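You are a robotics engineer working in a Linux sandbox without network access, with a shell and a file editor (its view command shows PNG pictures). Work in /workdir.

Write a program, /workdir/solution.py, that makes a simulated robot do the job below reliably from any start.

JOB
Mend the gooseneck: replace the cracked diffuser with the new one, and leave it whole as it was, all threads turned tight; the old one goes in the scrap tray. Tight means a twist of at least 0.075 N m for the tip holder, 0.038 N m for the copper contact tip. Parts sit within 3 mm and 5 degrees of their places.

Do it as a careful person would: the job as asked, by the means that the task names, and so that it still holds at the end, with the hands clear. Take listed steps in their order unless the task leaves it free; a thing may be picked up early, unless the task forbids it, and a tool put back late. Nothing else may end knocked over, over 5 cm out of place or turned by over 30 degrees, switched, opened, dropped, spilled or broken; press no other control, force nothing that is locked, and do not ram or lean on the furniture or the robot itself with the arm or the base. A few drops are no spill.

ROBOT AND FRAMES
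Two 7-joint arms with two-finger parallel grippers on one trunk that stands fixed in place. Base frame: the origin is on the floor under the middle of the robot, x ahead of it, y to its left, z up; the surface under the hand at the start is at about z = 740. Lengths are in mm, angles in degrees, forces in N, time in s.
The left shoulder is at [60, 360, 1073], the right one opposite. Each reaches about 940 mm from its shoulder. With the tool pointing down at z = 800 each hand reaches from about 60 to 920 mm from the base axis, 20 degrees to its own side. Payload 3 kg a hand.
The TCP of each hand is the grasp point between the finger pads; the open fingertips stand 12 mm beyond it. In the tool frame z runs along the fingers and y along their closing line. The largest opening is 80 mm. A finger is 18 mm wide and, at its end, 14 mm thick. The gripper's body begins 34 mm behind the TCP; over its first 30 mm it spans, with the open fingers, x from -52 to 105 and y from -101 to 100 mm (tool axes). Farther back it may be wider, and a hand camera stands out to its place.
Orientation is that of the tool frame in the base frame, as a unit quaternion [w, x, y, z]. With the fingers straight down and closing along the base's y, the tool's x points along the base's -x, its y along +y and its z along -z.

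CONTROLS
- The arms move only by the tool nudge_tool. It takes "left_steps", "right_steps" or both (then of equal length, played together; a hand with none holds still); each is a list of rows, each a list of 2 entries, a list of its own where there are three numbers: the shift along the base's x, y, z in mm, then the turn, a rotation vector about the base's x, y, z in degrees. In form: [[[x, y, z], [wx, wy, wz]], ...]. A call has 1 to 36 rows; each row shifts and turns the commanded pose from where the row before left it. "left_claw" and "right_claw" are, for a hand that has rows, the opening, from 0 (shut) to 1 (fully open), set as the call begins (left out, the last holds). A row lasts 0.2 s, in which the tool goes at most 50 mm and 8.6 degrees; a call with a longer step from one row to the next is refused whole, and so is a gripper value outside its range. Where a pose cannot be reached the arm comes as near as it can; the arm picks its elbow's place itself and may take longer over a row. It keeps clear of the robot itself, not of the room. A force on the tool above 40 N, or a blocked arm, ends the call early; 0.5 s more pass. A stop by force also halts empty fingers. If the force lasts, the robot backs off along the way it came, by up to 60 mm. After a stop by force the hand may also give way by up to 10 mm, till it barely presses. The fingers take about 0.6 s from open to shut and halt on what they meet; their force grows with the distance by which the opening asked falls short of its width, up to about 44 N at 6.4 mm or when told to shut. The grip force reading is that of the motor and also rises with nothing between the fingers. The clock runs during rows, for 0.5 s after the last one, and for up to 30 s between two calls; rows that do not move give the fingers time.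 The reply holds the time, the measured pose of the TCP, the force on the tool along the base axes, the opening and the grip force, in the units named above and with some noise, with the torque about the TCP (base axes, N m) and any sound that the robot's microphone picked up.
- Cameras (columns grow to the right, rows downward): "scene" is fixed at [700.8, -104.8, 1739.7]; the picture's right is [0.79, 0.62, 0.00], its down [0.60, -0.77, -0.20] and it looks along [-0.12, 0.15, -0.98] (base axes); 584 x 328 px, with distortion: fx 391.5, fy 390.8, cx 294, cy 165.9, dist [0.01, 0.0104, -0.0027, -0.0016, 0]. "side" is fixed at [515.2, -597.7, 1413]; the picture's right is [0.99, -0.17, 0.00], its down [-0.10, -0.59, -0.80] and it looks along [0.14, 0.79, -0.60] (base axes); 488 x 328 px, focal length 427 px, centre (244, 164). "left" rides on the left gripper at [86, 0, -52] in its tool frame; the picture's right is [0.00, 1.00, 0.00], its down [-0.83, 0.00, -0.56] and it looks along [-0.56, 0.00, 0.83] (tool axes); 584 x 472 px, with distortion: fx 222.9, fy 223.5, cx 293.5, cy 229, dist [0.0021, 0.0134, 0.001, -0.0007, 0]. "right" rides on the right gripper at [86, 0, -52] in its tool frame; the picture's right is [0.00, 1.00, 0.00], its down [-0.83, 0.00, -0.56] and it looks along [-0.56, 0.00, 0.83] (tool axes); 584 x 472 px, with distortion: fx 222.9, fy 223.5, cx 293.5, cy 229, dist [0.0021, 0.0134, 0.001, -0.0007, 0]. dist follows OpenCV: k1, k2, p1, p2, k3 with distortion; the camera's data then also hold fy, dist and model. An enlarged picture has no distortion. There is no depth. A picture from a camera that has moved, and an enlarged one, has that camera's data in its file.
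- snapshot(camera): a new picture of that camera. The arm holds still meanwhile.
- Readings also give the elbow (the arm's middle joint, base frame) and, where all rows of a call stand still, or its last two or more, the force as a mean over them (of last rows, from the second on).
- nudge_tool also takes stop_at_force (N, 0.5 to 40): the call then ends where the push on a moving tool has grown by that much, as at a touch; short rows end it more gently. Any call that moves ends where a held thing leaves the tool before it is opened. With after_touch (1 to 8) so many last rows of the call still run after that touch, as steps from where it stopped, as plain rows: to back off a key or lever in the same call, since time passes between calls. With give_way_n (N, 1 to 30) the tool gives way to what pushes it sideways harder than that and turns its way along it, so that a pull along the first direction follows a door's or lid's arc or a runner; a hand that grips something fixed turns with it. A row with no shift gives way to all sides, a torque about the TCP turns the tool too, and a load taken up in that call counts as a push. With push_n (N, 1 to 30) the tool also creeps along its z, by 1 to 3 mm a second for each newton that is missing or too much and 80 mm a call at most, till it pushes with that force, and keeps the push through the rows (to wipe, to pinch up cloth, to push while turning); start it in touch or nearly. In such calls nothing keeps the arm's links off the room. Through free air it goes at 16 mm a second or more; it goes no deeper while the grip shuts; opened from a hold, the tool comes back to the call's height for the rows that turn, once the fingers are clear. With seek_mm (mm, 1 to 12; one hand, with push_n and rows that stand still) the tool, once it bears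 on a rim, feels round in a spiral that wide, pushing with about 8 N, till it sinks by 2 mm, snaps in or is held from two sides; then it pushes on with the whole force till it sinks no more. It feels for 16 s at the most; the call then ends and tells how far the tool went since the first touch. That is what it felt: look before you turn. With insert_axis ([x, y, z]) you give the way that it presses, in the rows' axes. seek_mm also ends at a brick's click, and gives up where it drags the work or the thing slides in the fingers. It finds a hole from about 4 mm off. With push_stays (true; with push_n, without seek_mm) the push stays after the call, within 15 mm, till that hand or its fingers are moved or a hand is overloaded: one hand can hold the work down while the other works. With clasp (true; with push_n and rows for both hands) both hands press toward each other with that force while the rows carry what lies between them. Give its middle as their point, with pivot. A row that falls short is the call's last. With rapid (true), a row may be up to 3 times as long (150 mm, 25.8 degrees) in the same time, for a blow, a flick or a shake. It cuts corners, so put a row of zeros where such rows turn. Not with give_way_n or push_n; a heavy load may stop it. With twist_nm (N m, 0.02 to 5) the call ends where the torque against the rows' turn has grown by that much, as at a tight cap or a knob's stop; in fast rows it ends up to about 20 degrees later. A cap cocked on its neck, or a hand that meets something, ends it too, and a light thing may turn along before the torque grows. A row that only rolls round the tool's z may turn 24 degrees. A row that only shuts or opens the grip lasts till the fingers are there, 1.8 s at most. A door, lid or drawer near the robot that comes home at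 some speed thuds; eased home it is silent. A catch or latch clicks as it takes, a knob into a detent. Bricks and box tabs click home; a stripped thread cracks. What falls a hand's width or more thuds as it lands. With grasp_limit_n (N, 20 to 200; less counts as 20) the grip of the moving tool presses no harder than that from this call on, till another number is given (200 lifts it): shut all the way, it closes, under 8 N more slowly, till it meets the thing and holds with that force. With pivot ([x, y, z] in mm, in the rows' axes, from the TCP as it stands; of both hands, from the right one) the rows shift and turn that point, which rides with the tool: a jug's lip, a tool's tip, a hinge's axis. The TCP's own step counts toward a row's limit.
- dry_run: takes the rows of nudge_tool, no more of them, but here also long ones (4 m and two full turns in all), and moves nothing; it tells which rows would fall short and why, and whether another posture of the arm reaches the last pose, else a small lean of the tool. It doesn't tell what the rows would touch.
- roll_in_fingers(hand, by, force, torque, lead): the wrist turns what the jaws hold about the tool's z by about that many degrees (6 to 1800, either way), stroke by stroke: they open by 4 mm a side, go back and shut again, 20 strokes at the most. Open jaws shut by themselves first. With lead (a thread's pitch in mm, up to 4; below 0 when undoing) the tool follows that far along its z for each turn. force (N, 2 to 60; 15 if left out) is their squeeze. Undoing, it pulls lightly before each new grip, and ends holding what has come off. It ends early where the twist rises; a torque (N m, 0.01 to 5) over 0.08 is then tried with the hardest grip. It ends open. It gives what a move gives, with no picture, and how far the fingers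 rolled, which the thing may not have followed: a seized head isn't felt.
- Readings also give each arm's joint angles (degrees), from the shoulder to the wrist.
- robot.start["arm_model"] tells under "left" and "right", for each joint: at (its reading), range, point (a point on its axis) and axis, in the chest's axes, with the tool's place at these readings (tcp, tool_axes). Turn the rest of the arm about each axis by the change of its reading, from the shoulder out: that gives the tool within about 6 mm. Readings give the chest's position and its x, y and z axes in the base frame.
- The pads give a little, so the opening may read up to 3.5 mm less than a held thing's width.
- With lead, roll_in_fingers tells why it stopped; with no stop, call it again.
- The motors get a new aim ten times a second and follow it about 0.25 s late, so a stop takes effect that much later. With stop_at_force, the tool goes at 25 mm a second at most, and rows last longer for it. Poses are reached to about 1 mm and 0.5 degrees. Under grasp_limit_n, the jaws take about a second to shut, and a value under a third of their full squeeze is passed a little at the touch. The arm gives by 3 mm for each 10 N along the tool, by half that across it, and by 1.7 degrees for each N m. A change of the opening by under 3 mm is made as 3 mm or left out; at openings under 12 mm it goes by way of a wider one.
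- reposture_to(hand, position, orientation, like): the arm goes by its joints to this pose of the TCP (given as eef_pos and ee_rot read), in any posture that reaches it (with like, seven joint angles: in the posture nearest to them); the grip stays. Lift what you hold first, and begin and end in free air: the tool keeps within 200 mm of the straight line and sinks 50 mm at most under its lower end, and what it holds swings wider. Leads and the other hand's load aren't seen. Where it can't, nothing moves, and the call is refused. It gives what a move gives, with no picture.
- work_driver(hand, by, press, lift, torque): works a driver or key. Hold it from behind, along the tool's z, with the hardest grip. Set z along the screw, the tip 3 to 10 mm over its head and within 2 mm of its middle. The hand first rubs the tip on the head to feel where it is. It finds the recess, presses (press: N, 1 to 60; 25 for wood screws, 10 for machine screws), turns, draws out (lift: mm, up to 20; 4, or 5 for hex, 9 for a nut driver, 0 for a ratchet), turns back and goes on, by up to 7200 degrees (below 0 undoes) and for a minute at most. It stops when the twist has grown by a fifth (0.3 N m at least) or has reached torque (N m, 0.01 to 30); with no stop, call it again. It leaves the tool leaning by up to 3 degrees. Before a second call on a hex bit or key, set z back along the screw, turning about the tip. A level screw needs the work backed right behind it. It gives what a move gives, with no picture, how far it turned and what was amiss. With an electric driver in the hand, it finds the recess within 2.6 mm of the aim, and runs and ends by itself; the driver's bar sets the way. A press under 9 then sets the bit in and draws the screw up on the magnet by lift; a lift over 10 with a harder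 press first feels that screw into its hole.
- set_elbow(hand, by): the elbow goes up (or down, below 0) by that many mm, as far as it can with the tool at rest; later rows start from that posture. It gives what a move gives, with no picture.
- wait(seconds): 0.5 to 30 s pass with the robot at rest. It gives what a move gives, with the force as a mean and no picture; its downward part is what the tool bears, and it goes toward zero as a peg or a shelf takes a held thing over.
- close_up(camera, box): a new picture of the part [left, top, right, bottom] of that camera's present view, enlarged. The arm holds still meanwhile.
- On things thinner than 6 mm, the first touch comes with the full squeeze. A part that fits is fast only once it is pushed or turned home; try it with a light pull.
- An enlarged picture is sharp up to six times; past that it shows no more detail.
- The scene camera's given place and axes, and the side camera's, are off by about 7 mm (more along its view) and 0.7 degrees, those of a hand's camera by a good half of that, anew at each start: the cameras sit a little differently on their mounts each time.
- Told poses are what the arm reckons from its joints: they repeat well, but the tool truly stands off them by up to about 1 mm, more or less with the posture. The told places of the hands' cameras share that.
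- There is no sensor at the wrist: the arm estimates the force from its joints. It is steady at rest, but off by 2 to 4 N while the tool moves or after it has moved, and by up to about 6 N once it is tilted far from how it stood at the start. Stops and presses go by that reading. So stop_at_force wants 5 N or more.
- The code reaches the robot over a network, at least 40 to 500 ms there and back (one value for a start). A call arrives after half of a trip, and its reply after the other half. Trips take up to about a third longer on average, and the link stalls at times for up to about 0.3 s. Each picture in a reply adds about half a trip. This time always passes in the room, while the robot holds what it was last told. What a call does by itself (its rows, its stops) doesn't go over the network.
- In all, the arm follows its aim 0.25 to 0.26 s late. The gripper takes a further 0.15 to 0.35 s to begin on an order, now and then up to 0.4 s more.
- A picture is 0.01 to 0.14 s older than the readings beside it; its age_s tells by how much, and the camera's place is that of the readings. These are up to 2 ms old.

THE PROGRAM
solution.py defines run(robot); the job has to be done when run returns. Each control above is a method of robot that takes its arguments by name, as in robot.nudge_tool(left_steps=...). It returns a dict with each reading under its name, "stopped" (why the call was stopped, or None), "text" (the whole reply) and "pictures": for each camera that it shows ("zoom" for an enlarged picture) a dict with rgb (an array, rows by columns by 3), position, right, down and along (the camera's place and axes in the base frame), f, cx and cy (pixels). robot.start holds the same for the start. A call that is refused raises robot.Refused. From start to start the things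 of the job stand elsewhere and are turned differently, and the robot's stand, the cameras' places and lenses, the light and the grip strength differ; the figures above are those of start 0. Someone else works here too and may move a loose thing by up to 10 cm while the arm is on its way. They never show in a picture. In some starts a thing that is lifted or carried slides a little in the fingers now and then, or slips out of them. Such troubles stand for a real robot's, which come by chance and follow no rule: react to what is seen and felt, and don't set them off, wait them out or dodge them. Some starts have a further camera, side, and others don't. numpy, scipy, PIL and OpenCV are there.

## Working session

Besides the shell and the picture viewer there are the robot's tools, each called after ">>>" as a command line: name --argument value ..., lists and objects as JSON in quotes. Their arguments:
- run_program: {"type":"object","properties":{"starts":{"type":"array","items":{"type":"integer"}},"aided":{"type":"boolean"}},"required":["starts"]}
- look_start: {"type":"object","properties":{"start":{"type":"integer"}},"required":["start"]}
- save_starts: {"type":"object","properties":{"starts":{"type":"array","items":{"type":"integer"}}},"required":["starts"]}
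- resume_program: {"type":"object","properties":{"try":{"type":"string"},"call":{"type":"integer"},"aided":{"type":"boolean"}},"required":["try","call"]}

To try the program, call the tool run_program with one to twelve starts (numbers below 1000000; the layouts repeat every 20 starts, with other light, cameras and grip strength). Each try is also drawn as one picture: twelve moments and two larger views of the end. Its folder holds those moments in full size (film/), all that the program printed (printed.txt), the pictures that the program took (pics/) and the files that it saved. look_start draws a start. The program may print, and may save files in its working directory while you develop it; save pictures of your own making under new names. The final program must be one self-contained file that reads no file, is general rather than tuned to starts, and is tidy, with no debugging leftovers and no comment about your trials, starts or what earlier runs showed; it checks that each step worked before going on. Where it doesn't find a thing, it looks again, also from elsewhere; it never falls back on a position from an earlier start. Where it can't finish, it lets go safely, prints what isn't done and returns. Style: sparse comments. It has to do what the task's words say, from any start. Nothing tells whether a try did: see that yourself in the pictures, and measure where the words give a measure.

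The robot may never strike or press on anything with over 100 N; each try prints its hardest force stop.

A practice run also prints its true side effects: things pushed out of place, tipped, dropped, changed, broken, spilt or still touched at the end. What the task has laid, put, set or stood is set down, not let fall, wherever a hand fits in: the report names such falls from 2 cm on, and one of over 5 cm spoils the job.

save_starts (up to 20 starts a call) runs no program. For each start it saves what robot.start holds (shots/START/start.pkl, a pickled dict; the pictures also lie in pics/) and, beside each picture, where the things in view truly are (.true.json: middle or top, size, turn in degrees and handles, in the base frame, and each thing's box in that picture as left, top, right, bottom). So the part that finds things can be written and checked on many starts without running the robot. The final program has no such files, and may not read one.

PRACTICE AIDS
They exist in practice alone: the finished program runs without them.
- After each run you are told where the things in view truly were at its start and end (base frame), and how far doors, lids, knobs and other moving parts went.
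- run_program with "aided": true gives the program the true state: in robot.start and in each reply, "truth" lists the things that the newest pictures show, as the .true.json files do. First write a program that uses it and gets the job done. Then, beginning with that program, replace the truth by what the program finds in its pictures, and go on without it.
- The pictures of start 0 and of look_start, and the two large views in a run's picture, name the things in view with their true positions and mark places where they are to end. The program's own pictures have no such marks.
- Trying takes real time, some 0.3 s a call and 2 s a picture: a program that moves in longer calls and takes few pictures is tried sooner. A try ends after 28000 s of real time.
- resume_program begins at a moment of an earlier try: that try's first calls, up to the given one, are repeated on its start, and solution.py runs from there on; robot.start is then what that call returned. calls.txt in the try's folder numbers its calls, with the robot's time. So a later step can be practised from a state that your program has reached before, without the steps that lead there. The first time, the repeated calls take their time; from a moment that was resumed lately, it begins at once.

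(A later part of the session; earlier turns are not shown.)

```bash
cd /workdir && cat src/c_plan.py src/d_bench.py src/e_hand.py
```

```text
CELL = 3.0
GRID = np.stack(np.meshgrid(np.arange(270, 1110, CELL), np.arange(-900, 780, CELL), [0.0], indexing="ij"), -1)[:, :, 0]


class Plan:
    """A hand camera's picture laid flat on a level, without the part that the fingers hide."""

    def __init__(self, view, level):
        self.points = GRID + level * UP
        pixels = view.project(self.points)
        self.seen = view.shows(pixels, 2) & (pixels[..., 1] < view.centre[1] + 0.25 * view.f)
        rgb = sample(view.rgb, pixels)
        rgb[~self.seen] = np.median(rgb[self.seen], 0)
        self.tones = tones_of(rgb)
        self.table = np.median(self.tones[self.seen], 0)
        self.red = self.seen & ((self.tones - self.table) @ [0, 1, -1] > 1.0)

    def spots(self, part, leaflet, count):
        """The places that most look like a compact thing of the part's colour."""
        signal = cv2.GaussianBlur(self.tones @ np.float32([1, 0, 0] if part.pale else [0, 0.6, 1]), (0, 0), 1.2)
        half = int((0.65 * part.shape.length + 15) / CELL)
        spread = []
        for dx, dy, _ in np.round(half * heading(np.arange(0, 180, 15))).astype(int).tolist():
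            line = cv2.line(np.zeros((2 * half + 1,) * 2, np.uint8), (half - dx, half - dy), (half + dx, half + dy), 1)
            spread.append(cv2.morphologyEx(signal, cv2.MORPH_OPEN, line))
        usable = ndimage.binary_erosion(self.seen & ~self.red, iterations=2)
        blobs = cv2.GaussianBlur((signal - np.max(spread, 0)) * usable, (0, 0), part.shape.radius / 6)
        if leaflet:
            depth, side = np.moveaxis(leaflet.local(self.points)[..., :2] + [leaflet.DEPTH / 2, 0], -1, 0)
            blobs[(depth > -3) & (np.abs(side) < leaflet.WIDTH / 2 + 10 + 0.7 * depth)] *= 0.2
        peaks = (blobs == ndimage.maximum_filter(blobs, 15)) & (blobs > 0.04)
        return self.points[peaks][np.argsort(-blobs[peaks])[:count]]

    def plain(self, spot, radius):
        near = apart(self.points, spot) < radius
        detail = cv2.GaussianBlur(self.tones, (0, 0), 1.0) - cv2.GaussianBlur(self.tones, (0, 0), 3.0)
        return self.seen[near].mean() > 0.6 and np.abs(detail[near & ndimage.binary_erosion(self.seen, iterations=6)]).max() < 0.16

    def tray(self):
        labels, count = ndimage.label(ndimage.binary_closing(self.red, iterations=3))
        areas = np.bincount(labels.ravel(), minlength=count + 2)[1:] * CELL ** 2
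        if areas.max() < 8000:
            return None
        (x, y), (a, b), angle = cv2.minAreaRect(self.points[labels == areas.argmax() + 1][:, :2].astype(np.float32))
        return Tray(np.array([x, y]), angle if a > b else angle + 90)


def find_leaflet(plans):
    """The leaflet's foot is a long straight step from the table up to white."""
    best = 0.0, None
    for yaw in np.arange(-50.0, 51):
        forward, side = heading(yaw), heading(yaw + 90)
        feet = np.array([820.0, 0, 0]) + np.arange(-240, 270, CELL)[:, None, None] * forward + np.arange(-600, 600, 6.0)[:, None] * side
        cells = [((feet + k * forward - GRID[0, 0]) / CELL)[..., 1::-1] for k in (-7, 5)]
        steps, weights = 0.02, 0.1
        for plan in plans:
            (near, near_seen), (far, far_seen) = (np.moveaxis(sample(np.dstack([plan.tones[..., 0], plan.seen]), c), -1, 0) for c in cells)
            seen = near_seen * far_seen > 0.99
            steps, weights = steps + seen * np.clip(far - near, 0, 0.6), weights + seen
        scores = ndimage.uniform_filter1d(steps / weights, int(Leaflet.WIDTH / 6), axis=1, mode="constant")
        if scores.max() > best[0]:
            best = scores.max(), Leaflet(feet.reshape(-1, 3)[scores.argmax()] + forward * Leaflet.DEPTH / 2, yaw)
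    return best[1] if best[0] > 0.28 else None


def block(x, y, z, spacing=9.0):
    spans = [np.linspace(a, b, int(np.ceil((b - a) / spacing)) + 1) for a, b in (x, y, z)]
    return np.stack(np.meshgrid(*spans), -1).reshape(-1, 3)


# Palm, motor housing, side box, camera bracket, camera and wrist, in the tool frame.
HAND_BODY = np.vstack([
    block((-21, 21), (-102, 102), (-60, -34), 15), block((-26, 26), (-104, 104), (-125, -70), 28),
    block((-52, -28), (-16, 16), (-82, -45), 16), block((30, 80), (-6, 6), (-95, -68), 17),
    block((76, 108), (-16, 16), (-80, -62), 18), block((90, 95), (-16, 16), (-49, -49), 16),
    np.vstack([46 * heading(np.arange(0.0, 360, 24)) - z * UP for z in range(108, 260, 25)])])


def finger_points(opening):
    half = opening / 2
    finger = np.vstack([block((-9, 9), (half, half + 14), (-4, 12), 7), block((-10, 10), (half + 4, half + 26), (-34, -18), 11)])
    return np.vstack([finger, finger * [1, -1, 1]])


@lru_cache
def hand_points(opening):
    return np.vstack([HAND_BODY, finger_points(opening)])


class Prism:
    """An upright obstacle with a rounded rectangle for its footprint."""

    def __init__(self, centre, half, top, yaw=0.0, radius=0.0):
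        self.centre, self.half, self.top, self.radius = at_height(centre, 0), np.array(half), top, radius
        self.yaw, self.frame = yaw, turn(UP * yaw)

    def local(self, points):
        return (points - self.centre) @ self.frame

    def distance(self, points):
        gap = np.abs(self.local(points)[..., :2]) - self.half
        side = np.linalg.norm(np.maximum(gap, 0), axis=-1) + np.minimum(gap.max(-1), 0) - self.radius
        above = points[..., 2] - self.top
        return np.hypot(np.maximum(side, 0), np.maximum(above, 0)) + np.minimum(np.maximum(side, above), 0)


class Leaflet(Prism):
    """A board that leans back, away from the robot."""
    WIDTH, DEPTH, HEIGHT = 420.0, 193.0, 265.0

    def __init__(self, centre, yaw):
        super().__init__(centre, (self.DEPTH / 2, self.WIDTH / 2 + 8), TABLE_Z + self.HEIGHT, yaw)

    def distance(self, points):
        normal = unit(np.array([-self.HEIGHT, 0.0, self.DEPTH]))
        face = (self.local(points) - [-self.DEPTH / 2, 0, TABLE_Z]) @ normal
        return np.maximum(face, super().distance(points))


class Tray(Prism):
    HEIGHT, BOTTOM, WALL = 30.0, 4.0, 8.0

    def __init__(self, centre, yaw):
        super().__init__(centre, (70, 50), TABLE_Z + self.HEIGHT, yaw)

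    def room(self, points):
        """How far the points lie inside the walls."""
        return (self.half - self.WALL - np.abs(self.local(points)[..., :2])).min(-1)

    def distance(self, points):
        return np.maximum(self.room(points), super().distance(points))


PLATE = 8.0


def stand_prisms(post, floor):
    """Base plate, clamp, gooseneck, bare post and bolts."""
    bolts = [Prism(post + [x, y, 0], (0, 0), floor + 14, radius=7) for x in (-33, 33) for y in (-12, 112)]
    return [Prism(post + [0, 50, 0], (45, 75), floor + PLATE), Prism(post + [0, 50, 0], (22, 27), floor + 78),
            Prism(post + [0, 15, 0], (0, 15), floor + 92, radius=10), Prism(post, (0, 0), floor + 100, radius=13),
            Prism(post, (0, 0), floor + 146, radius=6)] + bolts


def clearance(obstacles, points):
    return min(obstacle.distance(points).min() for obstacle in obstacles)


STILL = [[0, 0, 0], [0, 0, 0]]
WRIST_LENGTH, WRIST_OFFSET, FOREARM_RADIUS = 207.0, 88.0, 66.0


class Hand:
    """An arm with its gripper and camera."""

    def __init__(self, robot, side):
        self.robot, self.side = robot, side
        self.sign = 1 if side == "right" else -1
        self.shoulder = np.array(robot.start["chest position"]) + robot.start["arm_model"][side]["point"][0]
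        self.holding = None
        self.note(robot.start)
        self.optics = robot.start["pictures"][side]
        pos, axes = View(self.optics).told
        self.lens, self.lens_axes = self.local(pos), self.axes.T @ axes
        self.mount = np.zeros(6)
        self.table_tones = None
        self.post = None

    def note(self, reply):
        """Takes in the readings; the joints tell how far round the wrist is wound."""
        w, x, y, z = reply[f"{self.side}_ee_rot"]
        self.pos, self.axes = np.array(reply[f"{self.side}_eef_pos"]), Rotation.from_quat([x, y, z, w]).as_matrix()
        self.width = reply[f"{self.side}_grip_width"]
        joints = reply[f"{self.side}_joint angles"]
        rough = self.sign * (joints[0] + joints[2] - joints[6])
        self.yaw = rough + wrap(bearing(self.axes[:, 1]) - 90 - rough)
        self.pitch = float(np.degrees(np.arctan2(self.axes[:, 2] @ heading(self.yaw), -self.axes[2, 2])))

    def local(self, points):
        return (points - self.pos) @ self.axes

    def world(self, points):
        return self.pos + points @ self.axes.T

    def azimuth(self, point):
        return bearing(point - self.shoulder)

    def to_elbow(self, wrist):
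        """The way from the wrist to where the elbow about stands."""
        span = wrist - self.shoulder
        lift = np.sqrt(max(0, 365 ** 2 - (np.linalg.norm(span) - 70) ** 2 / 4))
        return lift * unit(UP - span * span[2] / (span @ span)) - 0.6 * span

    def reaches(self, pos, yaw=None, pitch=0.0):
        along = attitude(yaw or 0.0, pitch)[:, 2]
        wrist, azimuth = pos - WRIST_LENGTH * along, self.azimuth(pos)
        back = self.shoulder - wrist
        rise = back @ along
        if not 300 < np.hypot(np.linalg.norm(back - rise * along) - WRIST_OFFSET, rise) < 715:
            return False
        if abs(pitch) > 8 and (along + unit(self.to_elbow(wrist))) @ heading(azimuth) > -0.08:
            return False
        return yaw is None or -100 <= self.sign * (yaw - azimuth) <= 190

    def forearm(self, pos, axes):
        """The centres of balls that cover the wrist and forearm at this pose."""
        along = axes[:, 2]
        to_elbow = self.to_elbow(pos - WRIST_LENGTH * along)
        aside = unit(np.cross(along, to_elbow))
        joint = pos - WRIST_LENGTH * along + WRIST_OFFSET * np.cross(aside, along)
        return joint + np.array([[0, 0], [45, 0], [85, 0], [85, 0.15], [60, 0.3]]) @ [self.sign * aside, to_elbow]

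    def within_reach(self, pos, yaw=None, pitch=0.0):
        """The point, drawn in toward the shoulder or pushed out from it as far as need be."""
        outward = heading(self.azimuth(pos))
        for shift in sorted(range(-500, 300, 5), key=abs):
            if self.reaches(pos + shift * outward, yaw, pitch):
                return pos + shift * outward
        return pos

    def route(self, pos, yaw, pitch):
        """Poses that lead to this one within reach, with the fingers straight down on the way."""
        setting_out = [(self.within_reach(self.pos), self.yaw, 0)] * (abs(self.pitch) > 8)
        arriving = [(self.within_reach(pos), yaw, 0)] * bool(abs(pitch) > 8)
        return setting_out + arriving + [(self.within_reach(pos, yaw, pitch), yaw, pitch)]

    def rows(self, poses, step, swing=8.0):
        """Rows that lead from here through poses of (position, yaw, pitch)."""
        rows, (pos, yaw, pitch), axes = [], (self.pos, self.yaw, self.pitch), self.axes
        for to, to_yaw, to_pitch in poses:
            count = int(1 + max(np.linalg.norm(to - pos) / step, np.hypot(to_yaw - yaw, to_pitch - pitch) / swing))
            shares = np.linspace(0, 1, count + 1)
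            if count > 2 and 20 < step <= 50:
                shares = np.r_[0, 0.35 / count, shares[1:-1], 1 - 0.35 / count, 1]
            askew = Rotation.from_matrix(axes @ attitude(yaw, pitch).T).as_rotvec(degrees=True)
            for share, part in zip(shares[1:], np.diff(shares)):
                then = turn(askew * (1 - share)) @ attitude(yaw + share * (to_yaw - yaw), pitch + share * (to_pitch - pitch))
                twist = Rotation.from_matrix(then @ axes.T).as_rotvec(degrees=True)
                rows.append([((to - pos) * part).round(3).tolist(), twist.round(3).tolist()])
                axes = then
            pos, yaw, pitch = to, to_yaw, to_pitch
        return rows

    def can_follow(self, poses):
        try:
            reply = self.robot.dry_run(**{f"{self.side}_steps": self.rows(poses, 120, 30)})
        except self.robot.Refused:
            return False
        return "would fall short" not in reply["text"]

    def play(self, rows, opening=None, touch=None):
        """Returns whether the tool met the force given as touch."""
        options = {} if touch is None else {"stop_at_force": touch}
        if opening is not None:
            options[f"{self.side}_claw"] = min(1.0, opening / 80)
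        for first in range(0, len(rows), 36):
            reply = self.robot.nudge_tool(**{f"{self.side}_steps": rows[first:first + 36]}, **options)
            self.note(reply)
            if "left the tool" in reply["text"]:
                self.note(self.robot.wait(seconds=0.5))
            if self.holding and self.width < 4:
                part, self.holding = self.holding, None
                part.lose(self.pos)
                raise Trouble(f"the {part.name} slipped out of the fingers")
            if "as much as was asked" in reply["text"]:
                return True
            if reply["stopped"] or "out of reach" in reply["text"]:
                raise Trouble(f"the {self.side} arm was stopped or fell short")
        return False

    def glide(self, poses, step=45.0, **options):
        return self.play(self.rows(poses, step), **options)

    def move(self, pos, yaw=None, pitch=None, **options):
        pose = np.asarray(pos, float), self.yaw if yaw is None else yaw, self.pitch if pitch is None else pitch
        return self.glide([pose], **options)

    def shift(self, by, step=10.0, **options):
        count = int(1 + np.linalg.norm(by) / step)
        return self.play([[(by / count).round(3).tolist(), [0, 0, 0]]] * count, **options)

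    def centre(self, carried, target, within=0.3):
        """Brings a point that rides with the tool over the target."""
        for _ in range(4):
            miss = at_height(target - self.world(carried), 0)
            if np.linalg.norm(miss) < within:
                return
            self.shift(0.85 * miss)

    def grip(self, opening):
        if opening:
            self.holding = None
        self.play([STILL] * 3, opening=opening)

    def roll(self, **how):
        reply = self.robot.roll_in_fingers(hand=self.side, **how)
        self.note(reply)
        return reply.get("fingers rolled", 0.0), reply["stopped"] or ""

    def pixel(self, point):
        """Where the camera's plain picture shows a point, and how deep the point lies."""
        local = (self.local(point) - self.lens - self.lens_axes @ self.mount[:3]) @ self.lens_axes @ turn(self.mount[3:])
        optics = self.optics
        lens = np.array([[optics["f"], 0, optics["cx"]], [0, optics.get("fy", optics["f"]), optics["cy"]], [0, 0, 1.0]])
        return cv2.projectPoints(local[None], np.zeros(3), np.zeros(3), lens, optics.get("dist"))[0].ravel(), local[2]

    def look(self):
        return View(self.robot.snapshot(camera=self.side)["pictures"][self.side], self.mount)

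    def zoom(self, point, radius):
        pixel, depth = self.pixel(point)
        size = np.array(self.optics["rgb"].shape[1::-1])
        box = np.round(size * np.clip(2 * radius * self.optics["f"] / max(depth, 1) / size[1], 0.17, 1))
        corner = np.clip(np.round(pixel - box / 2), 0, size - box)
        reply = self.robot.close_up(camera=self.side, box=np.r_[corner, corner + box].astype(int).tolist())
        return View(next(iter(reply["pictures"].values())), self.mount)
```

```bash
cd /workdir && sed -n 1,400p src/f_job.py
```

```text
TIP_HEIGHT = 180.5
CRUISE_HEIGHT = 265.0
HOLDER_TORQUE = 0.16
TIP_TORQUE = 0.07
YAWS = range(-240, 241, 10)
LOOSE = slides(LEVEL, 4) + slides([UP], 1.5) + swings(LEVEL, 2) + swings([UP], 6)

Way = namedtuple("Way", "cost tcp yaw pitch opening push", defaults=[np.zeros(3)])


class Part:
    """A part and where it is.

    Heights over its foot: grip, where it is taken standing, and side_grip, where it is taken lying.
    Heights of its foot over the bench: seat, and entry, where it first has to fit the post.
    The hand may lean by up to lean while it fits the part; slope is how the part lies on the bench.
    """

    def __init__(self, name, shape, width, grip, side_grip, seat, entry, lean, slope=0.0, pale=False):
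        self.name, self.shape, self.width, self.grip, self.side_grip = name, shape, width, grip, side_grip
        self.seat, self.entry, self.lean, self.slope, self.pale = seat, entry, lean, slope, pale
        self.foot, self.axis, self.last_seen, self.held, self.flats = None, UP, None, None, None
        self.misses, self.decoys = 0, []

    @property
    def middle(self):
        return self.foot + self.axis * self.shape.length / 2

    @property
    def base(self):
        return self.foot[2] + self.lowest(self.axis[2])

    @property
    def standing(self):
        return abs(self.axis[2]) > 0.97

    @property
    def held_straight(self):
        foot, axis = self.held
        return abs(righting_pitch(axis)) < self.lean and abs(axis[1]) < 0.08 and abs(foot @ axis + self.grip) < 0.4 * self.grip

    def place(self, foot, axis):
        self.foot, self.axis = foot, axis
        self.last_seen = self.middle

    def flip(self):
        self.place(self.foot + self.axis * self.shape.length, -self.axis)

    def lose(self, near):
        self.foot, self.axis, self.flats, self.last_seen = None, UP, None, near

    def lowest(self, rise):
        """The height of the part's lowest point over its foot, given the sine of its axis's rise."""
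        radii, heights = self.shape.outline.T
        level = np.sqrt(np.maximum(1 - rise ** 2, 0))
        return np.min(np.multiply.outer(rise, heights) - np.multiply.outer(level, radii), -1)

    def obstacle(self):
        radius, length = self.shape.radius, self.shape.length
        lean = np.linalg.norm(self.axis[:2])
        top = self.middle[2] + abs(self.axis[2]) * length / 2 + lean * radius
        return Prism(self.middle, (max(0, lean * length / 2 - radius), 0), top, bearing(self.axis), radius)

    def resting(self, foot, axis, stand):
        """For the part at this foot and axis in the tool: the cost, pitch and TCP height of its best put-down."""
        pitches = np.arange(-70.0, 71)
        ups = np.column_stack([-np.sin(np.radians(pitches)), 0 * pitches, -np.cos(np.radians(pitches))])
        rises = np.clip(ups @ axis, -1, 1)
        heights = -(ups @ foot + self.lowest(rises))
        tilts = np.degrees(np.arccos(rises if stand else np.abs(rises)))
        costs = np.where(tilts < 12, 2 * tilts, 60 * stand + 2 * np.abs(tilts - 90 - self.slope)) + 0.1 * np.abs(pitches)
        costs += 100 * np.maximum(0, 1.5 - heights - (hand_points(40) @ ups.T).min(0))
        best = np.argmin(costs)
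        return costs[best], pitches[best], heights[best]


class Job:
    def __init__(self, robot):
        self.robot = robot
        self.main, self.helper = self.hands = Hand(robot, "right"), Hand(robot, "left")
        self.nozzle = Part("nozzle", NOZZLE, 25.7, grip=58, side_grip=52, seat=97, entry=142, lean=10)
        self.holder = Part("tip holder", HOLDER, 15, grip=15.5, side_grip=19, seat=139.5, entry=146, lean=3, slope=7.5)
        diffuser = dict(shape=DIFFUSER, width=18.8, grip=16, side_grip=18, seat=115.5, entry=139, lean=20)
        self.old, self.new = Part("cracked diffuser", **diffuser), Part("new diffuser", **diffuser, pale=True)
        self.parts = self.nozzle, self.holder, self.old, self.new
        self.floor = TABLE_Z
        self.post = self.tray = self.leaflet = None
        self.way, self.failed_ways, self.bad_spots = None, [], []

    # Moving about

    def cruise(self, hand):
        """The height to travel at. A part is carried no higher than needed, even if it hangs by its very end."""
        if not hand.holding:
            return self.floor + CRUISE_HEIGHT
        return max(thing.top for thing in self.obstacles() if thing is not self.leaflet) + hand.holding.shape.length + 22

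    def other(self, hand):
        return self.hands[hand is self.hands[0]]

    def rise(self, hand):
        if hand.pos[2] < self.cruise(hand) - 5:
            hand.move(hand.within_reach(at_height(hand.pos, self.cruise(hand)), hand.yaw, hand.pitch))

    def withdraw(self, hand):
        home = np.array([420.0, -480.0 * hand.sign, self.floor + 390])
        if np.linalg.norm(hand.pos - home) > 20:
            self.rise(hand)
            hand.glide(hand.route(home, 0, 0))

    def travel(self, hand, point, yaw, pitch=0.0, opening=None, height=None):
        self.withdraw(self.other(hand))
        self.rise(hand)
        point = at_height(point, self.floor + height if height else self.cruise(hand))
        hand.glide(hand.route(point, yaw, pitch), opening=opening)

    def on_post(self, part):
        return part.foot is not None and apart(part.foot, self.post) < 8 and part.foot[2] > self.floor + 80

    def fixtures(self):
        stand = [] if self.post is None else stand_prisms(self.post, self.floor)
        return stand + [self.leaflet] * bool(self.leaflet)

    def obstacles(self, but=None):
        parts = [part.obstacle() for part in self.parts if part.foot is not None and part is not but]
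        return self.fixtures() + parts + [self.tray] * bool(self.tray)

    def ground(self, spot):
        if self.post is not None and stand_prisms(self.post, self.floor)[0].distance(at_height(spot, self.floor)) < 0:
            return self.floor + PLATE
        return self.floor + Tray.BOTTOM * (self.tray is not None and self.tray.room(spot) > 0)

    def room(self, hand, obstacles, way):
        """How far the hand and forearm stay from the obstacles."""
        axes, room = attitude(way.yaw, way.pitch), np.inf
        path = np.linspace(0, 1, 1 + int(np.linalg.norm(way.push) / 20))[:, None, None] * way.push
        body = way.tcp + hand_points(way.opening) @ axes.T + path, 0
        for (points, radius), obstacle in product((body, (hand.forearm(way.tcp, axes) + path, FOREARM_RADIUS)), obstacles):
            room = min(room, obstacle.distance(points).min() - radius)
            if room < 0 or points[..., 2].min() - radius < self.floor + 0.5:
                return 0.0
        return room

    def choose(self, hand, part, ways):
        """The best of the ways that is clear and that the arm can follow."""
        obstacles, ranked = self.obstacles(part), []
        for way in sorted(ways, key=lambda way: way.cost):
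            cost, tcp, yaw, pitch, _, push = way
            if len(ranked) > 40 and cost > ranked[0].cost:
                break
            room = self.room(hand, obstacles, way)
            if room > 2.5 and all(hand.reaches(tcp + by, yaw, pitch) for by in (push, 55 * UP)):
                cost += 40 / room + max(0, 25 - room) + 0.02 * abs(yaw - hand.yaw)
                cost += 60 * sum(np.abs(np.r_[tcp, yaw, pitch] - failed).max() < 12 for failed in self.failed_ways)
                insort(ranked, way._replace(cost=cost), key=lambda way: way.cost)
        for way in ranked[:40]:
            self.withdraw(self.other(hand))
            _, tcp, yaw, pitch, _, push = way
            above = hand.route(at_height(tcp, self.cruise(hand)), yaw, pitch)
            beyond = tcp + push - 8 * UP, yaw, pitch + 4 * np.sign(pitch)
            if hand.can_follow(above + [(tcp, yaw, pitch), beyond]):
                self.way = np.r_[tcp, yaw, pitch]
                return way
        return None

    # Looking

    def survey(self):
        for x in (600, 500, 680):
            for hand in self.hands:
                hand.move([x, -215 * hand.sign, self.floor + 390], 0, 0, opening=80)
            views = [hand.look() for hand in self.hands]
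            plans = [Plan(view, self.floor) for view in views]
            self.leaflet = self.leaflet or find_leaflet(plans)
            for hand, view, plan in zip(self.hands, views, plans):
                hand.table_tones = plan.table
                self.tray = Plan(view, self.floor + Tray.HEIGHT).tray() or self.tray
                if self.post is None:
                    self.post = self.find_post(hand, view)
                if self.new.foot is None:
                    self.scan(hand, view, self.new, 0.76)
            if self.leaflet and self.tray and self.post is not None and self.new.foot is not None:
                break
        if self.post is None or not self.tray:
            raise Lost("the gooseneck or the scrap tray is not to be seen")
        if not self.main.reaches(at_height(self.post, self.cruise(self.main))):
            self.main, self.helper = self.helper, self.main

    def find_post(self, hand, view):
        seat = self.floor + self.nozzle.seat
        for spot in Plan(view, seat + NOZZLE.length / 2).spots(self.nozzle, self.leaflet, 4):
            close, foot = hand.zoom(spot, 75), at_height(spot, seat)
            for reach in (35, 10):
                foot, _, share = locate(close, NOZZLE, [(at_height(foot, seat), UP)], reach, slides(np.eye(3), 5))
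            if share > 0.55:
                return at_height(foot, 0)
        return None

    def sight_tip(self, hand, tip):
        """The contact tip's end in the nozzle's mouth, as the camera places it, with the view."""
        view = hand.zoom(tip, 26)
        ray = unit(tip - view.eye)
        guesses = [(tip + depth * ray, UP) for depth in (-10, -5, 0, 5, 10)]
        mouth, _, share = locate(view, NOZZLE_MOUTH, guesses, 15, slides(np.eye(3), 4), level=False)
        face, _, face_share = refine(view, TIP_FACE, mouth, UP, slides(across(ray), 0.5), reaches=(5, 3))
        if min(share, face_share) < 0.6:
            raise Trouble("the contact tip is not to be seen in the nozzle")
        return view, face

    def calibrate(self, hand):
        """Sights the tip from all round, which gives both its place and the camera's seat on the hand."""
        tip, sights = at_height(self.post, self.floor + TIP_HEIGHT), []
        self.travel(hand, tip, 0, opening=80)
        for height, yaw in ((85, 0), (22, 0), (22, 90), (22, 180), (85, 180)):
            yaw *= hand.sign
            hand.move(hand.within_reach(tip + height * UP, yaw), yaw, 0)
            view, seen = self.sight_tip(hand, tip)
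            sights.append((view, (seen - view.eye) @ view.axes))
            if yaw == 0:
                tip = seen
        if hand is self.main:
            self.gauge_height(hand, tip)

        def misses(unknown):
            point, mount, rows = at_height(unknown, self.floor + TIP_HEIGHT), unknown[2:], []
            for view, seen in sights:
                miss, ray = (point - view.remount(mount).eye) @ view.axes - seen, unit(seen)
                rows.append(miss - 0.6 * ray * (miss @ ray))
            return np.r_[np.concatenate(rows) / 0.1, mount[:3] / 4, mount[3:] / 0.5]

        fit = least_squares(misses, np.r_[tip[:2], np.zeros(6)])
        if np.abs(fit.fun).max() > 8:
            raise Trouble("the views of the tip disagree")
        hand.post, hand.mount = at_height(fit.x, 0), fit.x[2:]
        if hand is self.main:
            self.post = hand.post
            for part in (self.nozzle, self.holder, self.old):
                part.place(at_height(self.post, self.floor + part.seat), UP)

    def gauge_height(self, hand, tip):
        """Touches the nozzle's mouth with the shut fingertips."""
        hand.move(tip + 28 * UP, 0, 0, opening=0)
        if not hand.shift(-28 * UP, 2, touch=6):
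            raise Trouble("the nozzle is not where it was seen")
        self.floor = hand.pos[2] - 12.5 - TIP_HEIGHT
        hand.shift(20 * UP)

    def measure_tray(self, hand):
        for height in (CRUISE_HEIGHT, 360, CRUISE_HEIGHT):
            self.travel(hand, self.tray.centre + [30, 0, 0], 0, height=height)
            expected, self.tray = self.tray, Plan(hand.look(), self.floor + Tray.HEIGHT).tray() or self.tray
            if self.tray is not expected and apart(self.tray.centre, expected.centre) < 25:
                return

    def in_sight(self, view, point):
        line = point + np.linspace(0, 1, 120)[:, None] * (view.eye - point)
        return view.shows(view.project(point)) and all(thing.distance(line).min() > -2 for thing in self.fixtures())

    def recognise(self, hand, view, part, foot, axis, share, least=0.6):
        """Takes a fit for the part's place if it is good and of the right colour."""
        if share < least:
            return False
        outline = view.project(part.shape.contour(foot, axis, view.eye)[0])
        inside = cv2.fillConvexPoly(np.zeros(view.size[::-1], np.uint8), cv2.convexHull(outline.astype(np.int32)), 1)
        tint = (np.median(view.tones[inside > 0], 0) - hand.table_tones) @ [0, 0.6, 1]
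        if part.shape is DIFFUSER and (tint < 0.25) != part.pale:
            return False
        reverse = part.shape is DIFFUSER and axis @ part.axis < 0
        part.place(foot, axis)
        if reverse:
            part.flip()
        return True

    def examine(self, hand, part, spot, least=0.68):
        """Looks closely for the part about a spot: standing, lying or, beside other things, leaning."""
        shape = part.shape
        view = hand.zoom(spot, 32 + shape.length / 2)
        crowded = clearance(self.obstacles(part), at_height(spot, self.floor + 5)) < shape.length / 2 + 10
        rises = np.radians([-part.slope, -25, -12, 12, 25, 45] if crowded else [-part.slope])
        axes = [UP] + [heading(float(a)) * np.cos(rise) + UP * np.sin(rise) for rise in rises for a in range(0, 360, 12)]
        guesses = []
        for base, axis in product({self.ground(spot + 12 * heading(float(a))) for a in range(0, 360, 90)}, axes):
            middle = view.on_level(view.project(spot), base - part.lowest(axis[2]) + axis[2] * shape.length / 2)
            guesses.append((middle - axis * shape.length / 2, axis))
        foot, axis, share = locate(view, shape, guesses, 25, LOOSE, tries=10 if crowded else 5)
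        middle = foot + axis * shape.length / 2
        least = min(0.86, least + 0.05 * sum(apart(middle, decoy) < 35 for decoy in part.decoys))
        return self.in_sight(view, middle) and self.recognise(hand, view, part, foot, axis, share, least)

    def examine_post(self, hand, part):
        seat, travel = at_height(hand.post, self.floor + part.seat), part.entry - part.seat + 3
        view = hand.zoom(seat + UP * (part.shape.length + travel) / 2, (part.shape.length + travel) / 2 + 10)
        guesses = [(seat + height * UP, UP) for height in np.arange(0, travel, 2)]
        freedoms = slides(LEVEL, 0.6) + slides([UP], 2) + swings(LEVEL, 1)
        part.axis = UP
        return self.recognise(hand, view, part, *locate(view, part.shape, guesses, 1.5, freedoms))

    def scan(self, hand, view, part, least):
        """Examines the likeliest spots of a wide view."""
        level = self.floor + part.shape.radius
        spots = [spot for spot in Plan(view, level).spots(part, self.leaflet, 16) if self.in_sight(view, spot + 8 * UP)][:7]
        if self.tray and part.last_seen is not None and self.in_sight(view, at_height(self.tray.centre, level)):
            spots += [at_height(self.tray.centre + k * self.tray.frame[:, 0], level) for k in (0, -40, 40)]
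        return any(self.examine(hand, part, spot, least) for spot in spots)

    def overlook(self, point, prefer, twist=0, height=None):
        """Brings a hand's camera over a point and returns that hand."""
        hand = min((prefer, self.other(prefer)), key=lambda hand: max(800, apart(point, hand.shoulder)))
        yaw = hand.azimuth(point) + twist * hand.sign
        self.travel(hand, point - 20 * heading(yaw), yaw, opening=80, height=height)
        return hand

    def find(self, part, prefer):
        """Brings the part's place up to date, searching the bench if it has gone."""
        if self.on_post(part):
            return
        if part.foot is not None and self.examine(self.overlook(part.middle, prefer), part, part.middle):
            return
        near = self.post if part.last_seen is None else part.last_seen
        part.lose(near)
        self.robot.wait(seconds=2)
        if apart(near, self.post) < 40:
            self.travel(self.main, self.post, 0, opening=80)
            if self.examine_post(self.main, part):
                return
        close_by = [(near, 0), (near - [180, 0, 0], 0), (near, 100), (near, 180), (near, -80)]
        all_over = [(self.post + [dx, dy, 0], 0) for dy in (-50, -380, 300) for dx in (-20, -240)]
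        for (least, height), (point, twist) in product(((0.76, 360), (0.66, CRUISE_HEIGHT)), close_by + all_over):
            hand = self.overlook(point, prefer, twist, height)
            if self.scan(hand, hand.look(), part, least):
                self.examine(self.overlook(part.middle, prefer, twist), part, part.middle)
                return
        raise Lost(f"the {part.name} is nowhere to be seen")

    def inspect(self, hand, part):
        """Measures how the part sits in the fingers: first about where it was, then wherever it may have slid."""
        shape, (foot, axis) = part.shape, part.held
        middle = hand.world(foot + axis * shape.length / 2)

        def behind_pads(points):
            x, y, z = (hand.local(points) - [hand.lens[0], 0, hand.lens[2]]).T
            return (np.abs(np.degrees(np.arctan2(-x, z)) - 57) < 8) & (np.abs(y) > hand.width / 2 - 2.2)

        def between_pads(foot, axis):
            nearest = hand.local(foot + axis * np.clip((hand.pos - foot) @ axis, 0, shape.length))
            return np.all(np.abs(nearest) < [9, 5, 13])

        x, y, z = hand.axes.T
        best = 0.62
        for reach, play, tilts in ((6, 0.7, product([0], (0, -3, 3))),
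                                   (8 + 0.3 * shape.length, 2, product((0, -9, 9), range(-42, 43, 6)))):
            view = hand.zoom(middle, shape.length / 2 + 8 + reach)
            depths = np.linspace(-reach, reach, 1 + int(min(reach, 16)))[:, None] * unit(middle - view.eye)
            swung = [turn([*tilt, 0]) for tilt in tilts]
            guesses = [(hand.world(swing @ foot) + depth, hand.axes @ swing @ axis) for swing in swung for depth in depths]
            freedoms = slides([x, z], 2) + slides([y], play) + swings([y], 3) + swings([x, z], play)
            seen, seen_axis, share = locate(view, shape, guesses, reach + 2, freedoms, behind_pads, False, 6, between_pads)
            if share > best and between_pads(seen, seen_axis):
                best, part.held = share + 0.03, (hand.local(seen), seen_axis @ hand.axes)
            if best > (0.73 if part.pale else 0.8):
                break
        return best > 0.62

    # Taking up and putting down

    def grasps(self, hand, part):
        if part.standing:
            grip = part.middle + UP * (part.grip - part.shape.length / 2)
            ways = [(0 if part.flats is None else 0.4 * abs(wrap(yaw - part.flats, 60)), grip, yaw, pitch)
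                    for yaw, pitch in product(YAWS, (0,) if self.on_post(part) else (0, 15, -15, 30, -30))]
        else:
            grips = [(60 * abs(by), part.foot + part.axis * (part.side_grip + by * part.shape.length)) for by in (0, -0.2, 0.15, -0.4)]
            ways = [(*grip, bearing(part.axis) + 180 * turns, pitch)
                    for grip, turns, pitch in product(grips, range(-2, 3), (32, 16, 0, -25, -40, -52))]
        width = part.width if part.standing else 2 * part.shape.radius
        for cost, tcp, yaw, pitch in ways:
            axes = attitude(yaw, pitch)
            tcp = at_height(tcp, max(tcp[2], part.base + 1.5 - (finger_points(0) @ axes[2]).min()))
            if hand.reaches(tcp, yaw, pitch) and part.obstacle().distance(tcp + HAND_BODY @ axes.T).min() > 2:
                cost += part.resting((part.foot - tcp) @ axes, part.axis @ axes, part is not self.old)[0] + 0.5 * abs(pitch)
                cost += 80 * (part.axis[2] > 0.97 and abs(pitch) > part.lean)
                yield Way(cost, tcp, yaw, pitch, width + 24)
                yield Way(cost + 14, tcp, yaw, pitch, width + 10)

    def ways_out(self, part):
        """The straight moves that take the part farther into the open, each with its cost."""
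        obstacles, shape = self.obstacles(part), part.shape
        core = part.middle + np.linspace(-1, 1, 5)[:, None] * part.axis * (shape.length / 2 - shape.radius)

        def crowding(point):
            ranges = [60 if thing.top > self.floor + 60 else 20 for thing in obstacles]
            return np.exp(-np.divide([thing.distance(at_height(point, self.floor)) for thing in obstacles], ranges)).sum()

        for forward in heading(np.arange(0, 360, 22.5)):
            gaps = np.minimum.accumulate([clearance(obstacles, core + by * forward) for by in range(0, 91, 5)])
            for length in (25, 50, 90):
                gain = 1 - crowding(part.middle + length * forward) / crowding(part.middle)
                if gain > 0.1 and gaps[length // 5] > min(gaps[0], shape.radius) - 3:
```

```bash
cd /workdir && sed -n 400,760p src/f_job.py
```

```text
                if gain > 0.1 and gaps[length // 5] > min(gaps[0], shape.radius) - 3:
                    yield 0.1 * length - 100 * gain, length * forward

    def sweeps(self, hand, part):
        """Ways to bring the part into the open: dragged between the fingers, or pushed from behind with them shut."""
        shape, body = part.shape, part.obstacle()
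        pushes = [] if self.on_post(part) else list(self.ways_out(part))
        for yaw, pitch in product(range(-210, 211, 15), (0, 15, 32, -25, -40, -52)):
            axes = attitude(yaw, pitch)
            middle = at_height(part.middle, part.base + 2.6 - (finger_points(0) @ axes[2]).min())
            if not hand.reaches(middle, yaw, pitch):
                continue
            skew = abs(part.axis @ axes[:, 1])
            opening = round(shape.length * skew + 2 * shape.radius * np.sqrt(max(0, 1 - skew ** 2)) + 9)
            for (cost, push), aside in product(pushes, (0, -1, 1)):
                cost += 0.3 * abs(pitch) + 15 * abs(aside)
                tcp = middle + 7 * aside * heading(yaw)
                if opening < 70 and body.distance(tcp + hand_points(opening) @ axes.T).min() > 2:
                    yield Way(cost, tcp, yaw, pitch, opening, push)
                if yaw % 30 == 0:
                    forward, side = unit(push), unit(np.cross(UP, push))
                    tcp = middle + aside * side * max(7, 0.35 * shape.length * abs(side @ part.axis))
                    points = tcp + hand_points(0) @ axes.T
                    tcp -= forward * next(by for by in range(16, 400, 4) if body.distance(points - by * forward).min() > 4)
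                    cost += 25 + 0.5 * abs(wrap(yaw - bearing(push), 90)) - 10 * abs(forward @ part.axis)
                    for lift in (0, PLATE):
                        yield Way(cost + 2 * lift, tcp + lift * UP, yaw, pitch, 0, push + 6 * forward)

    def sweep(self, hand, part, way):
        self.travel(hand, way.tcp, way.yaw, way.pitch, way.opening)
        if hand.move(way.tcp, way.yaw, way.pitch, touch=8):
            raise Trouble(f"the fingers do not get down beside the {part.name}")
        hand.grip(0)
        hand.shift(way.push + 2 * UP, 5, touch=8)
        part.place(part.foot + at_height(hand.pos - way.tcp, 0), part.axis)
        part.misses = 0
        if way.opening:
            hand.grip(way.opening)
        else:
            hand.shift(-5 * unit(way.push))
        self.rise(hand)

    def approach(self, hand, part, way):
        """Hovers over the part for a close look. Returns where to grip, or None if that needs planning anew."""
        before, axis = part.middle, part.axis
        self.travel(hand, way.tcp, way.yaw, way.pitch, way.opening)
        hover = at_height(way.tcp, max(way.tcp[2] + 30, part.obstacle().top + 28))
        tight = not self.on_post(part) and self.room(hand, self.obstacles(part), way) < 12
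        if hand.move(hover, way.yaw, way.pitch, touch=8 if tight else None):
            raise Trouble(f"the hand does not get down to the {part.name}")
        if self.on_post(part):
            if self.examine_post(hand, part):
                return at_height(hand.post, part.foot[2] + part.grip)
        else:
            view = hand.zoom(before, part.shape.length / 2 + 18)
            if self.recognise(hand, view, part, *locate(view, part.shape, [(part.foot, axis)], 8, LOOSE)):
                if part is self.new and ends_mixed_up(view, part.foot, part.axis):
                    part.flip()
                if part.axis @ axis < 0.97 or apart(part.middle, before) > 6:
                    return None
                return way.tcp + np.clip(part.middle - before, [-6, -6, -0.5], [6, 6, 3])
            part.decoys.append(before)
        part.lose(before)
        self.failed_ways.append(self.way)
        return None

    def take(self, hand, part, tcp):
        mounted, opening = self.on_post(part), hand.width
        blocked = hand.move(tcp + 8 * UP, step=5, touch=8)
        if not blocked:
            hand.centre(np.zeros(3), tcp, 0.5)
            hand.shift(UP * (tcp[2] - hand.pos[2]), 4, touch=8)
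            part.held = hand.local(part.foot) * [1, 0 if part.standing else 1, 1], part.axis @ hand.axes
            if mounted and part is self.holder:
                self.unscrew(hand)
            else:
                hand.grip(0)
        if blocked or not part.width - 7 < hand.width < max(part.shape.length, part.width) + 3:
            hand.grip(opening)
            raise Trouble(f"the fingers missed the {part.name}")
        hand.holding, part.foot, part.misses, part.decoys = part, None, 0, []
        hand.shift(20 * UP, 4)
        clear = self.floor + (TIP_HEIGHT if part is self.nozzle else self.holder.entry) + part.grip + 8
        if mounted and hand.pos[2] < clear:
            hand.shift(UP * (clear - hand.pos[2]))
        self.rise(hand)

    def unscrew(self, hand):
        for force in (25, 25, 25, 45, 45):
            if "come off" in hand.roll(by=-1800, lead=-1, force=force)[1]:
                return
        raise Trouble("the tip holder does not come off")

    def fetch(self, part, hand, straight=False):
        """Ends with the part in this hand; a lying or far one is first stood where that hand can take it from above."""
        for _ in range(12):
            self.find(part, hand)
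            means = (self.grasps, self.sweeps) if part.misses < 3 else (self.sweeps, self.grasps)
            for ways, taker in product(means, (hand, self.other(hand))):
                way = self.choose(taker, part, ways(taker, part))
                if way:
                    break
            else:
                part.decoys.append(part.middle)
                raise Stuck(f"no hand can get at the {part.name}")
            part.misses += 1
            if way.push.any():
                self.sweep(taker, part, way)
                continue
            tcp = self.approach(taker, part, way)
            if tcp is not None:
                self.take(taker, part, tcp)
                if taker is hand and (part.held_straight or not straight):
                    return
                self.put_aside(taker, part, hand)
        raise Trouble(f"the {part.name} is not to be had straight in the fingers")

    def put_down(self, hand, part, spot):
        """Sets the held part down by touch; returns False if the hand has no room there."""
        self.inspect(hand, part)
        foot, axis = part.held
        _, pitch, height = part.resting(foot, axis, part is not self.old)
        ways = []
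        for yaw in YAWS:
            axes = attitude(yaw, pitch)
            outward = heading(hand.azimuth(spot))
            tcp = at_height(spot - axes @ (foot + axis * part.shape.length / 2), spot[2] + height)
            cost = 30 * outward @ (axes @ axis - axes[:, 2]) + 0.05 * abs(yaw - hand.azimuth(spot)) * (abs(pitch) < 20)
            ways.append(Way(cost, tcp, yaw, pitch, min(80, hand.width + 18)))
        way = self.choose(hand, part, ways)
        if not way:
            return False
        _, tcp, yaw, pitch, opening, _ = way
        self.travel(hand, tcp, yaw, pitch)
        hand.move(at_height(tcp, max(tcp[2] + 18, spot[2] + part.shape.length + 30)), yaw, pitch)
        if not hand.shift(tcp - 8 * UP - hand.pos, 3, touch=6) or hand.pos[2] > tcp[2] + 12:
            self.rise(hand)
            return False
        part.flats = yaw if part is self.holder and hand.width < 14.6 and abs(pitch) < 5 else None
        part.place(hand.world(foot), hand.axes @ axis)
        hand.grip(opening)
        hand.shift(25 * UP, 6)
        self.rise(hand)
        return True

    def free_spots(self, part, hands):
        """Places on the bench well away from everything and from the bench's edge, near the gooseneck."""
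        spots = at_height(self.post, self.floor) + block((-200, 100), (-400, 200), (0, 0), 25)
        costs = 0.2 * apart(spots, self.post + [-60, -60, 0]) + 0.3 * np.maximum(0, self.post[0] - 100 - spots[:, 0])
        for obstacle in self.obstacles(part):
            tall = obstacle.top > self.floor + 60
            costs += np.maximum(0, 110 + 40 * tall + 50 * (part is self.nozzle) - obstacle.distance(spots))
        for spot in spots[np.argsort(costs)]:
            reached = all(330 < apart(spot, hand.shoulder) < 730 for hand in hands)
            if reached and all(apart(spot, bad) > 60 for bad in self.bad_spots):
                yield spot

    def put_aside(self, hand, part, taker=None):
        clear = None
        for _, spot in zip(range(6), self.free_spots(part, (hand, taker or hand))):
            self.travel(hand, spot, 10 * round(hand.azimuth(spot) / 10))
            if Plan(hand.look(), self.floor).plain(spot, 50):
                clear = spot
                if self.put_down(hand, part, spot):
                    if not self.examine(hand, part, part.middle):
                        self.find(part, hand)
                    return
            self.bad_spots.append(spot)
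        self.bad_spots = []
        self.let_go(hand, part, next(self.free_spots(part, [hand])) if clear is None else clear)
        self.find(part, hand)

    def let_go(self, hand, part, spot):
        """Lowers the part until it bears, however it sits in the fingers."""
        self.travel(hand, spot, hand.azimuth(spot))
        hand.shift(UP * (self.floor + 8 - hand.pos[2]), 5, touch=6)
        hand.grip(min(80, hand.width + 18))
        part.lose(spot)
        self.rise(hand)

    # The steps

    def take_off(self, part):
        self.find(part, self.main)
        if self.on_post(part):
            self.fetch(part, self.main)
            self.put_aside(self.main, part)

    def tray_hand(self):
        return min(self.hands, key=lambda hand: apart(self.tray.centre, hand.shoulder))

    def in_tray(self, part):
        hand = self.tray_hand()
        self.measure_tray(hand)
        self.find(part, hand)
        return self.tray.room(part.middle) > 0

    def scrap(self, part):
        hand = self.tray_hand()
        try:
            self.fetch(part, hand)
        except Stuck:
            if self.in_tray(part):
                return
            raise
        self.measure_tray(hand)
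        if not self.put_down(hand, part, at_height(self.tray.centre, self.floor + Tray.BOTTOM)):
            raise Trouble("the hand does not get into the tray")
        if not self.in_tray(part):
            raise Trouble(f"the {part.name} is not in the tray")

    def check_scrap(self, part):
        if not self.in_tray(part):
            self.scrap(part)

    def offer(self, hand, part, yaw):
        """Lowers the held part onto the post until it bears, and returns how high its foot then stands."""
        self.travel(hand, hand.post, yaw)
        over = TIP_HEIGHT + 9 if part is self.nozzle else self.holder.entry + 10
        probes = [np.zeros(3)] * 4 + [radius * heading(a + 45 * radius) for radius in (0.8, 1.5) for a in (0, 180, 90, 270)]
        for stage, probe in enumerate(probes):
            if not self.inspect(hand, part):
                raise Trouble(f"the {part.name} is not to be made out in the fingers")
            if not part.held_straight:
                raise Trouble(f"the {part.name} has shifted in the fingers")
            foot, axis = part.held
            pitch = righting_pitch(axis)
            if stage == 0 or abs(pitch - hand.pitch) > 1.5:
                height = self.floor + over if stage == 0 else hand.world(foot)[2]
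                hand.move(at_height(hand.post, height) - attitude(yaw, pitch) @ foot, yaw, pitch, step=10, touch=8)
            if stage == 0:
                continue
            hand.centre(foot, hand.post + probe)
            goal = part.entry + 2.5 if stage == 1 else part.seat - 3
            touched = hand.shift(UP * (self.floor + goal - hand.world(foot)[2]), 3, touch=7)
            height = hand.world(foot)[2] - self.floor
            if stage > 1 and height < part.entry - (0 if part is self.holder else 8):
                return height
            if touched:
                hand.shift(3 * UP)
        raise Trouble(f"the {part.name} does not go onto the post")

    def seated(self, part):
        return self.on_post(part) and part.foot[2] < self.floor + part.seat + 1.3

    def let_go_and_check(self, hand, part):
        part.lose(self.post)
        hand.grip(part.width + 24)
        hand.shift(UP * (self.floor + part.seat + part.shape.length + 30 - hand.pos[2]))
        if not (self.examine_post(hand, part) and self.seated(part)):
            raise Trouble(f"the {part.name} is not in its seat")

    def fit_diffuser(self, part):
        if part.foot is None:
            self.find(part, self.main)
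        if not self.seated(part):
            self.fetch(part, self.main, straight=True)
            self.offer(self.main, part, 180 * self.main.sign * (righting_pitch(part.held[1]) < -5))
            self.let_go_and_check(self.main, part)

    def tighten(self, hand, force, torque, turns):
        rolled = 0.0
        while rolled < 360 * turns:
            angle, why = hand.roll(by=min(1800, 360 * turns), lead=1, force=force, torque=torque)
            rolled += max(angle, 30)
            if "torque asked for" in why:
                return
        raise Trouble("the thread does not come tight")

    def fit_holder(self, part):
        hand = self.main
        self.fetch(part, hand, straight=True)
        self.offer(hand, part, 180 * hand.sign)
        hand.move(hand.pos - 1.5 * UP, 0, 0)
        hand.holding = None
        part.lose(self.post)
        self.tighten(hand, 25, HOLDER_TORQUE, 6)
        self.let_go_and_check(hand, part)

    def tighten_tip(self, part):
        hand = self.main
        self.travel(hand, hand.post, 0, opening=26)
        hand.move(at_height(hand.post, self.floor + TIP_HEIGHT + 16), 0, 0)
        hand.centre(np.zeros(3), hand.post)
        hand.shift(UP * (self.floor + TIP_HEIGHT - 9.5 - hand.pos[2]), 5, touch=8)
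        self.tighten(hand, 45, TIP_TORQUE, 2)
        self.let_go_and_check(hand, part)

    def fit_nozzle(self, part):
        hand = self.main
        self.fetch(part, hand, straight=True)
        height = self.offer(hand, part, 0)
        hand.shift(UP * (part.seat - 12 - height), 2, touch=24)
        self.let_go_and_check(hand, part)

    def regroup(self):
        """Ends with both hands empty and up."""
        for hand, _ in product(self.hands, range(4)):
            if self.way is not None:
                self.failed_ways.append(self.way)
                self.way = None
            try:
                if not hand.holding and hand.pos[2] < self.cruise(hand) - 5 and hand.width > 4:
                    hand.grip(min(80, hand.width + 8))
                self.rise(hand)
                if hand.holding:
                    self.put_aside(hand, hand.holding)
                    self.way = None
            except (Trouble, self.robot.Refused) as trouble:
                print(trouble)

    def attempt(self, step, subject):
        for _ in range(10):
            try:
                step(subject)
                return True
            except (Trouble, self.robot.Refused) as trouble:
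                print(trouble)
                self.regroup()
                if isinstance(trouble, Lost):
                    break
        return False

    def steps(self):
        return [("look over the bench", lambda _: self.survey(), None),
                ("measure the gooseneck", lambda _: self.calibrate(self.main), None),
                ("measure it with the other hand", lambda _: self.calibrate(self.helper), None),
                ("take off the nozzle", self.take_off, self.nozzle),
                ("unscrew the tip holder", self.take_off, self.holder),
                ("put the cracked diffuser in the scrap tray", self.scrap, self.old),
                ("fit the new diffuser", self.fit_diffuser, self.new),
                ("screw the tip holder tight", self.fit_holder, self.holder),
                ("tighten the contact tip", self.tighten_tip, self.holder),
                ("push the nozzle home", self.fit_nozzle, self.nozzle),
                ("see that the cracked diffuser is still in the tray", self.check_scrap, self.old)]

    def mend(self, steps):
        undone = []
        for index, (words, step, subject) in enumerate(steps):
            if not self.attempt(step, subject):
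                undone.append(words)
                if subject is not self.old or self.on_post(self.old):
                    undone += [words for words, _, _ in steps[index + 1:]]
                    break
        for hand in self.hands:
            self.attempt(self.withdraw, hand)
        print("Not done: " + "; ".join(undone) + "." if undone else "The gooseneck is mended.")


def run(robot):
    job = Job(robot)
    job.mend(job.steps())
```

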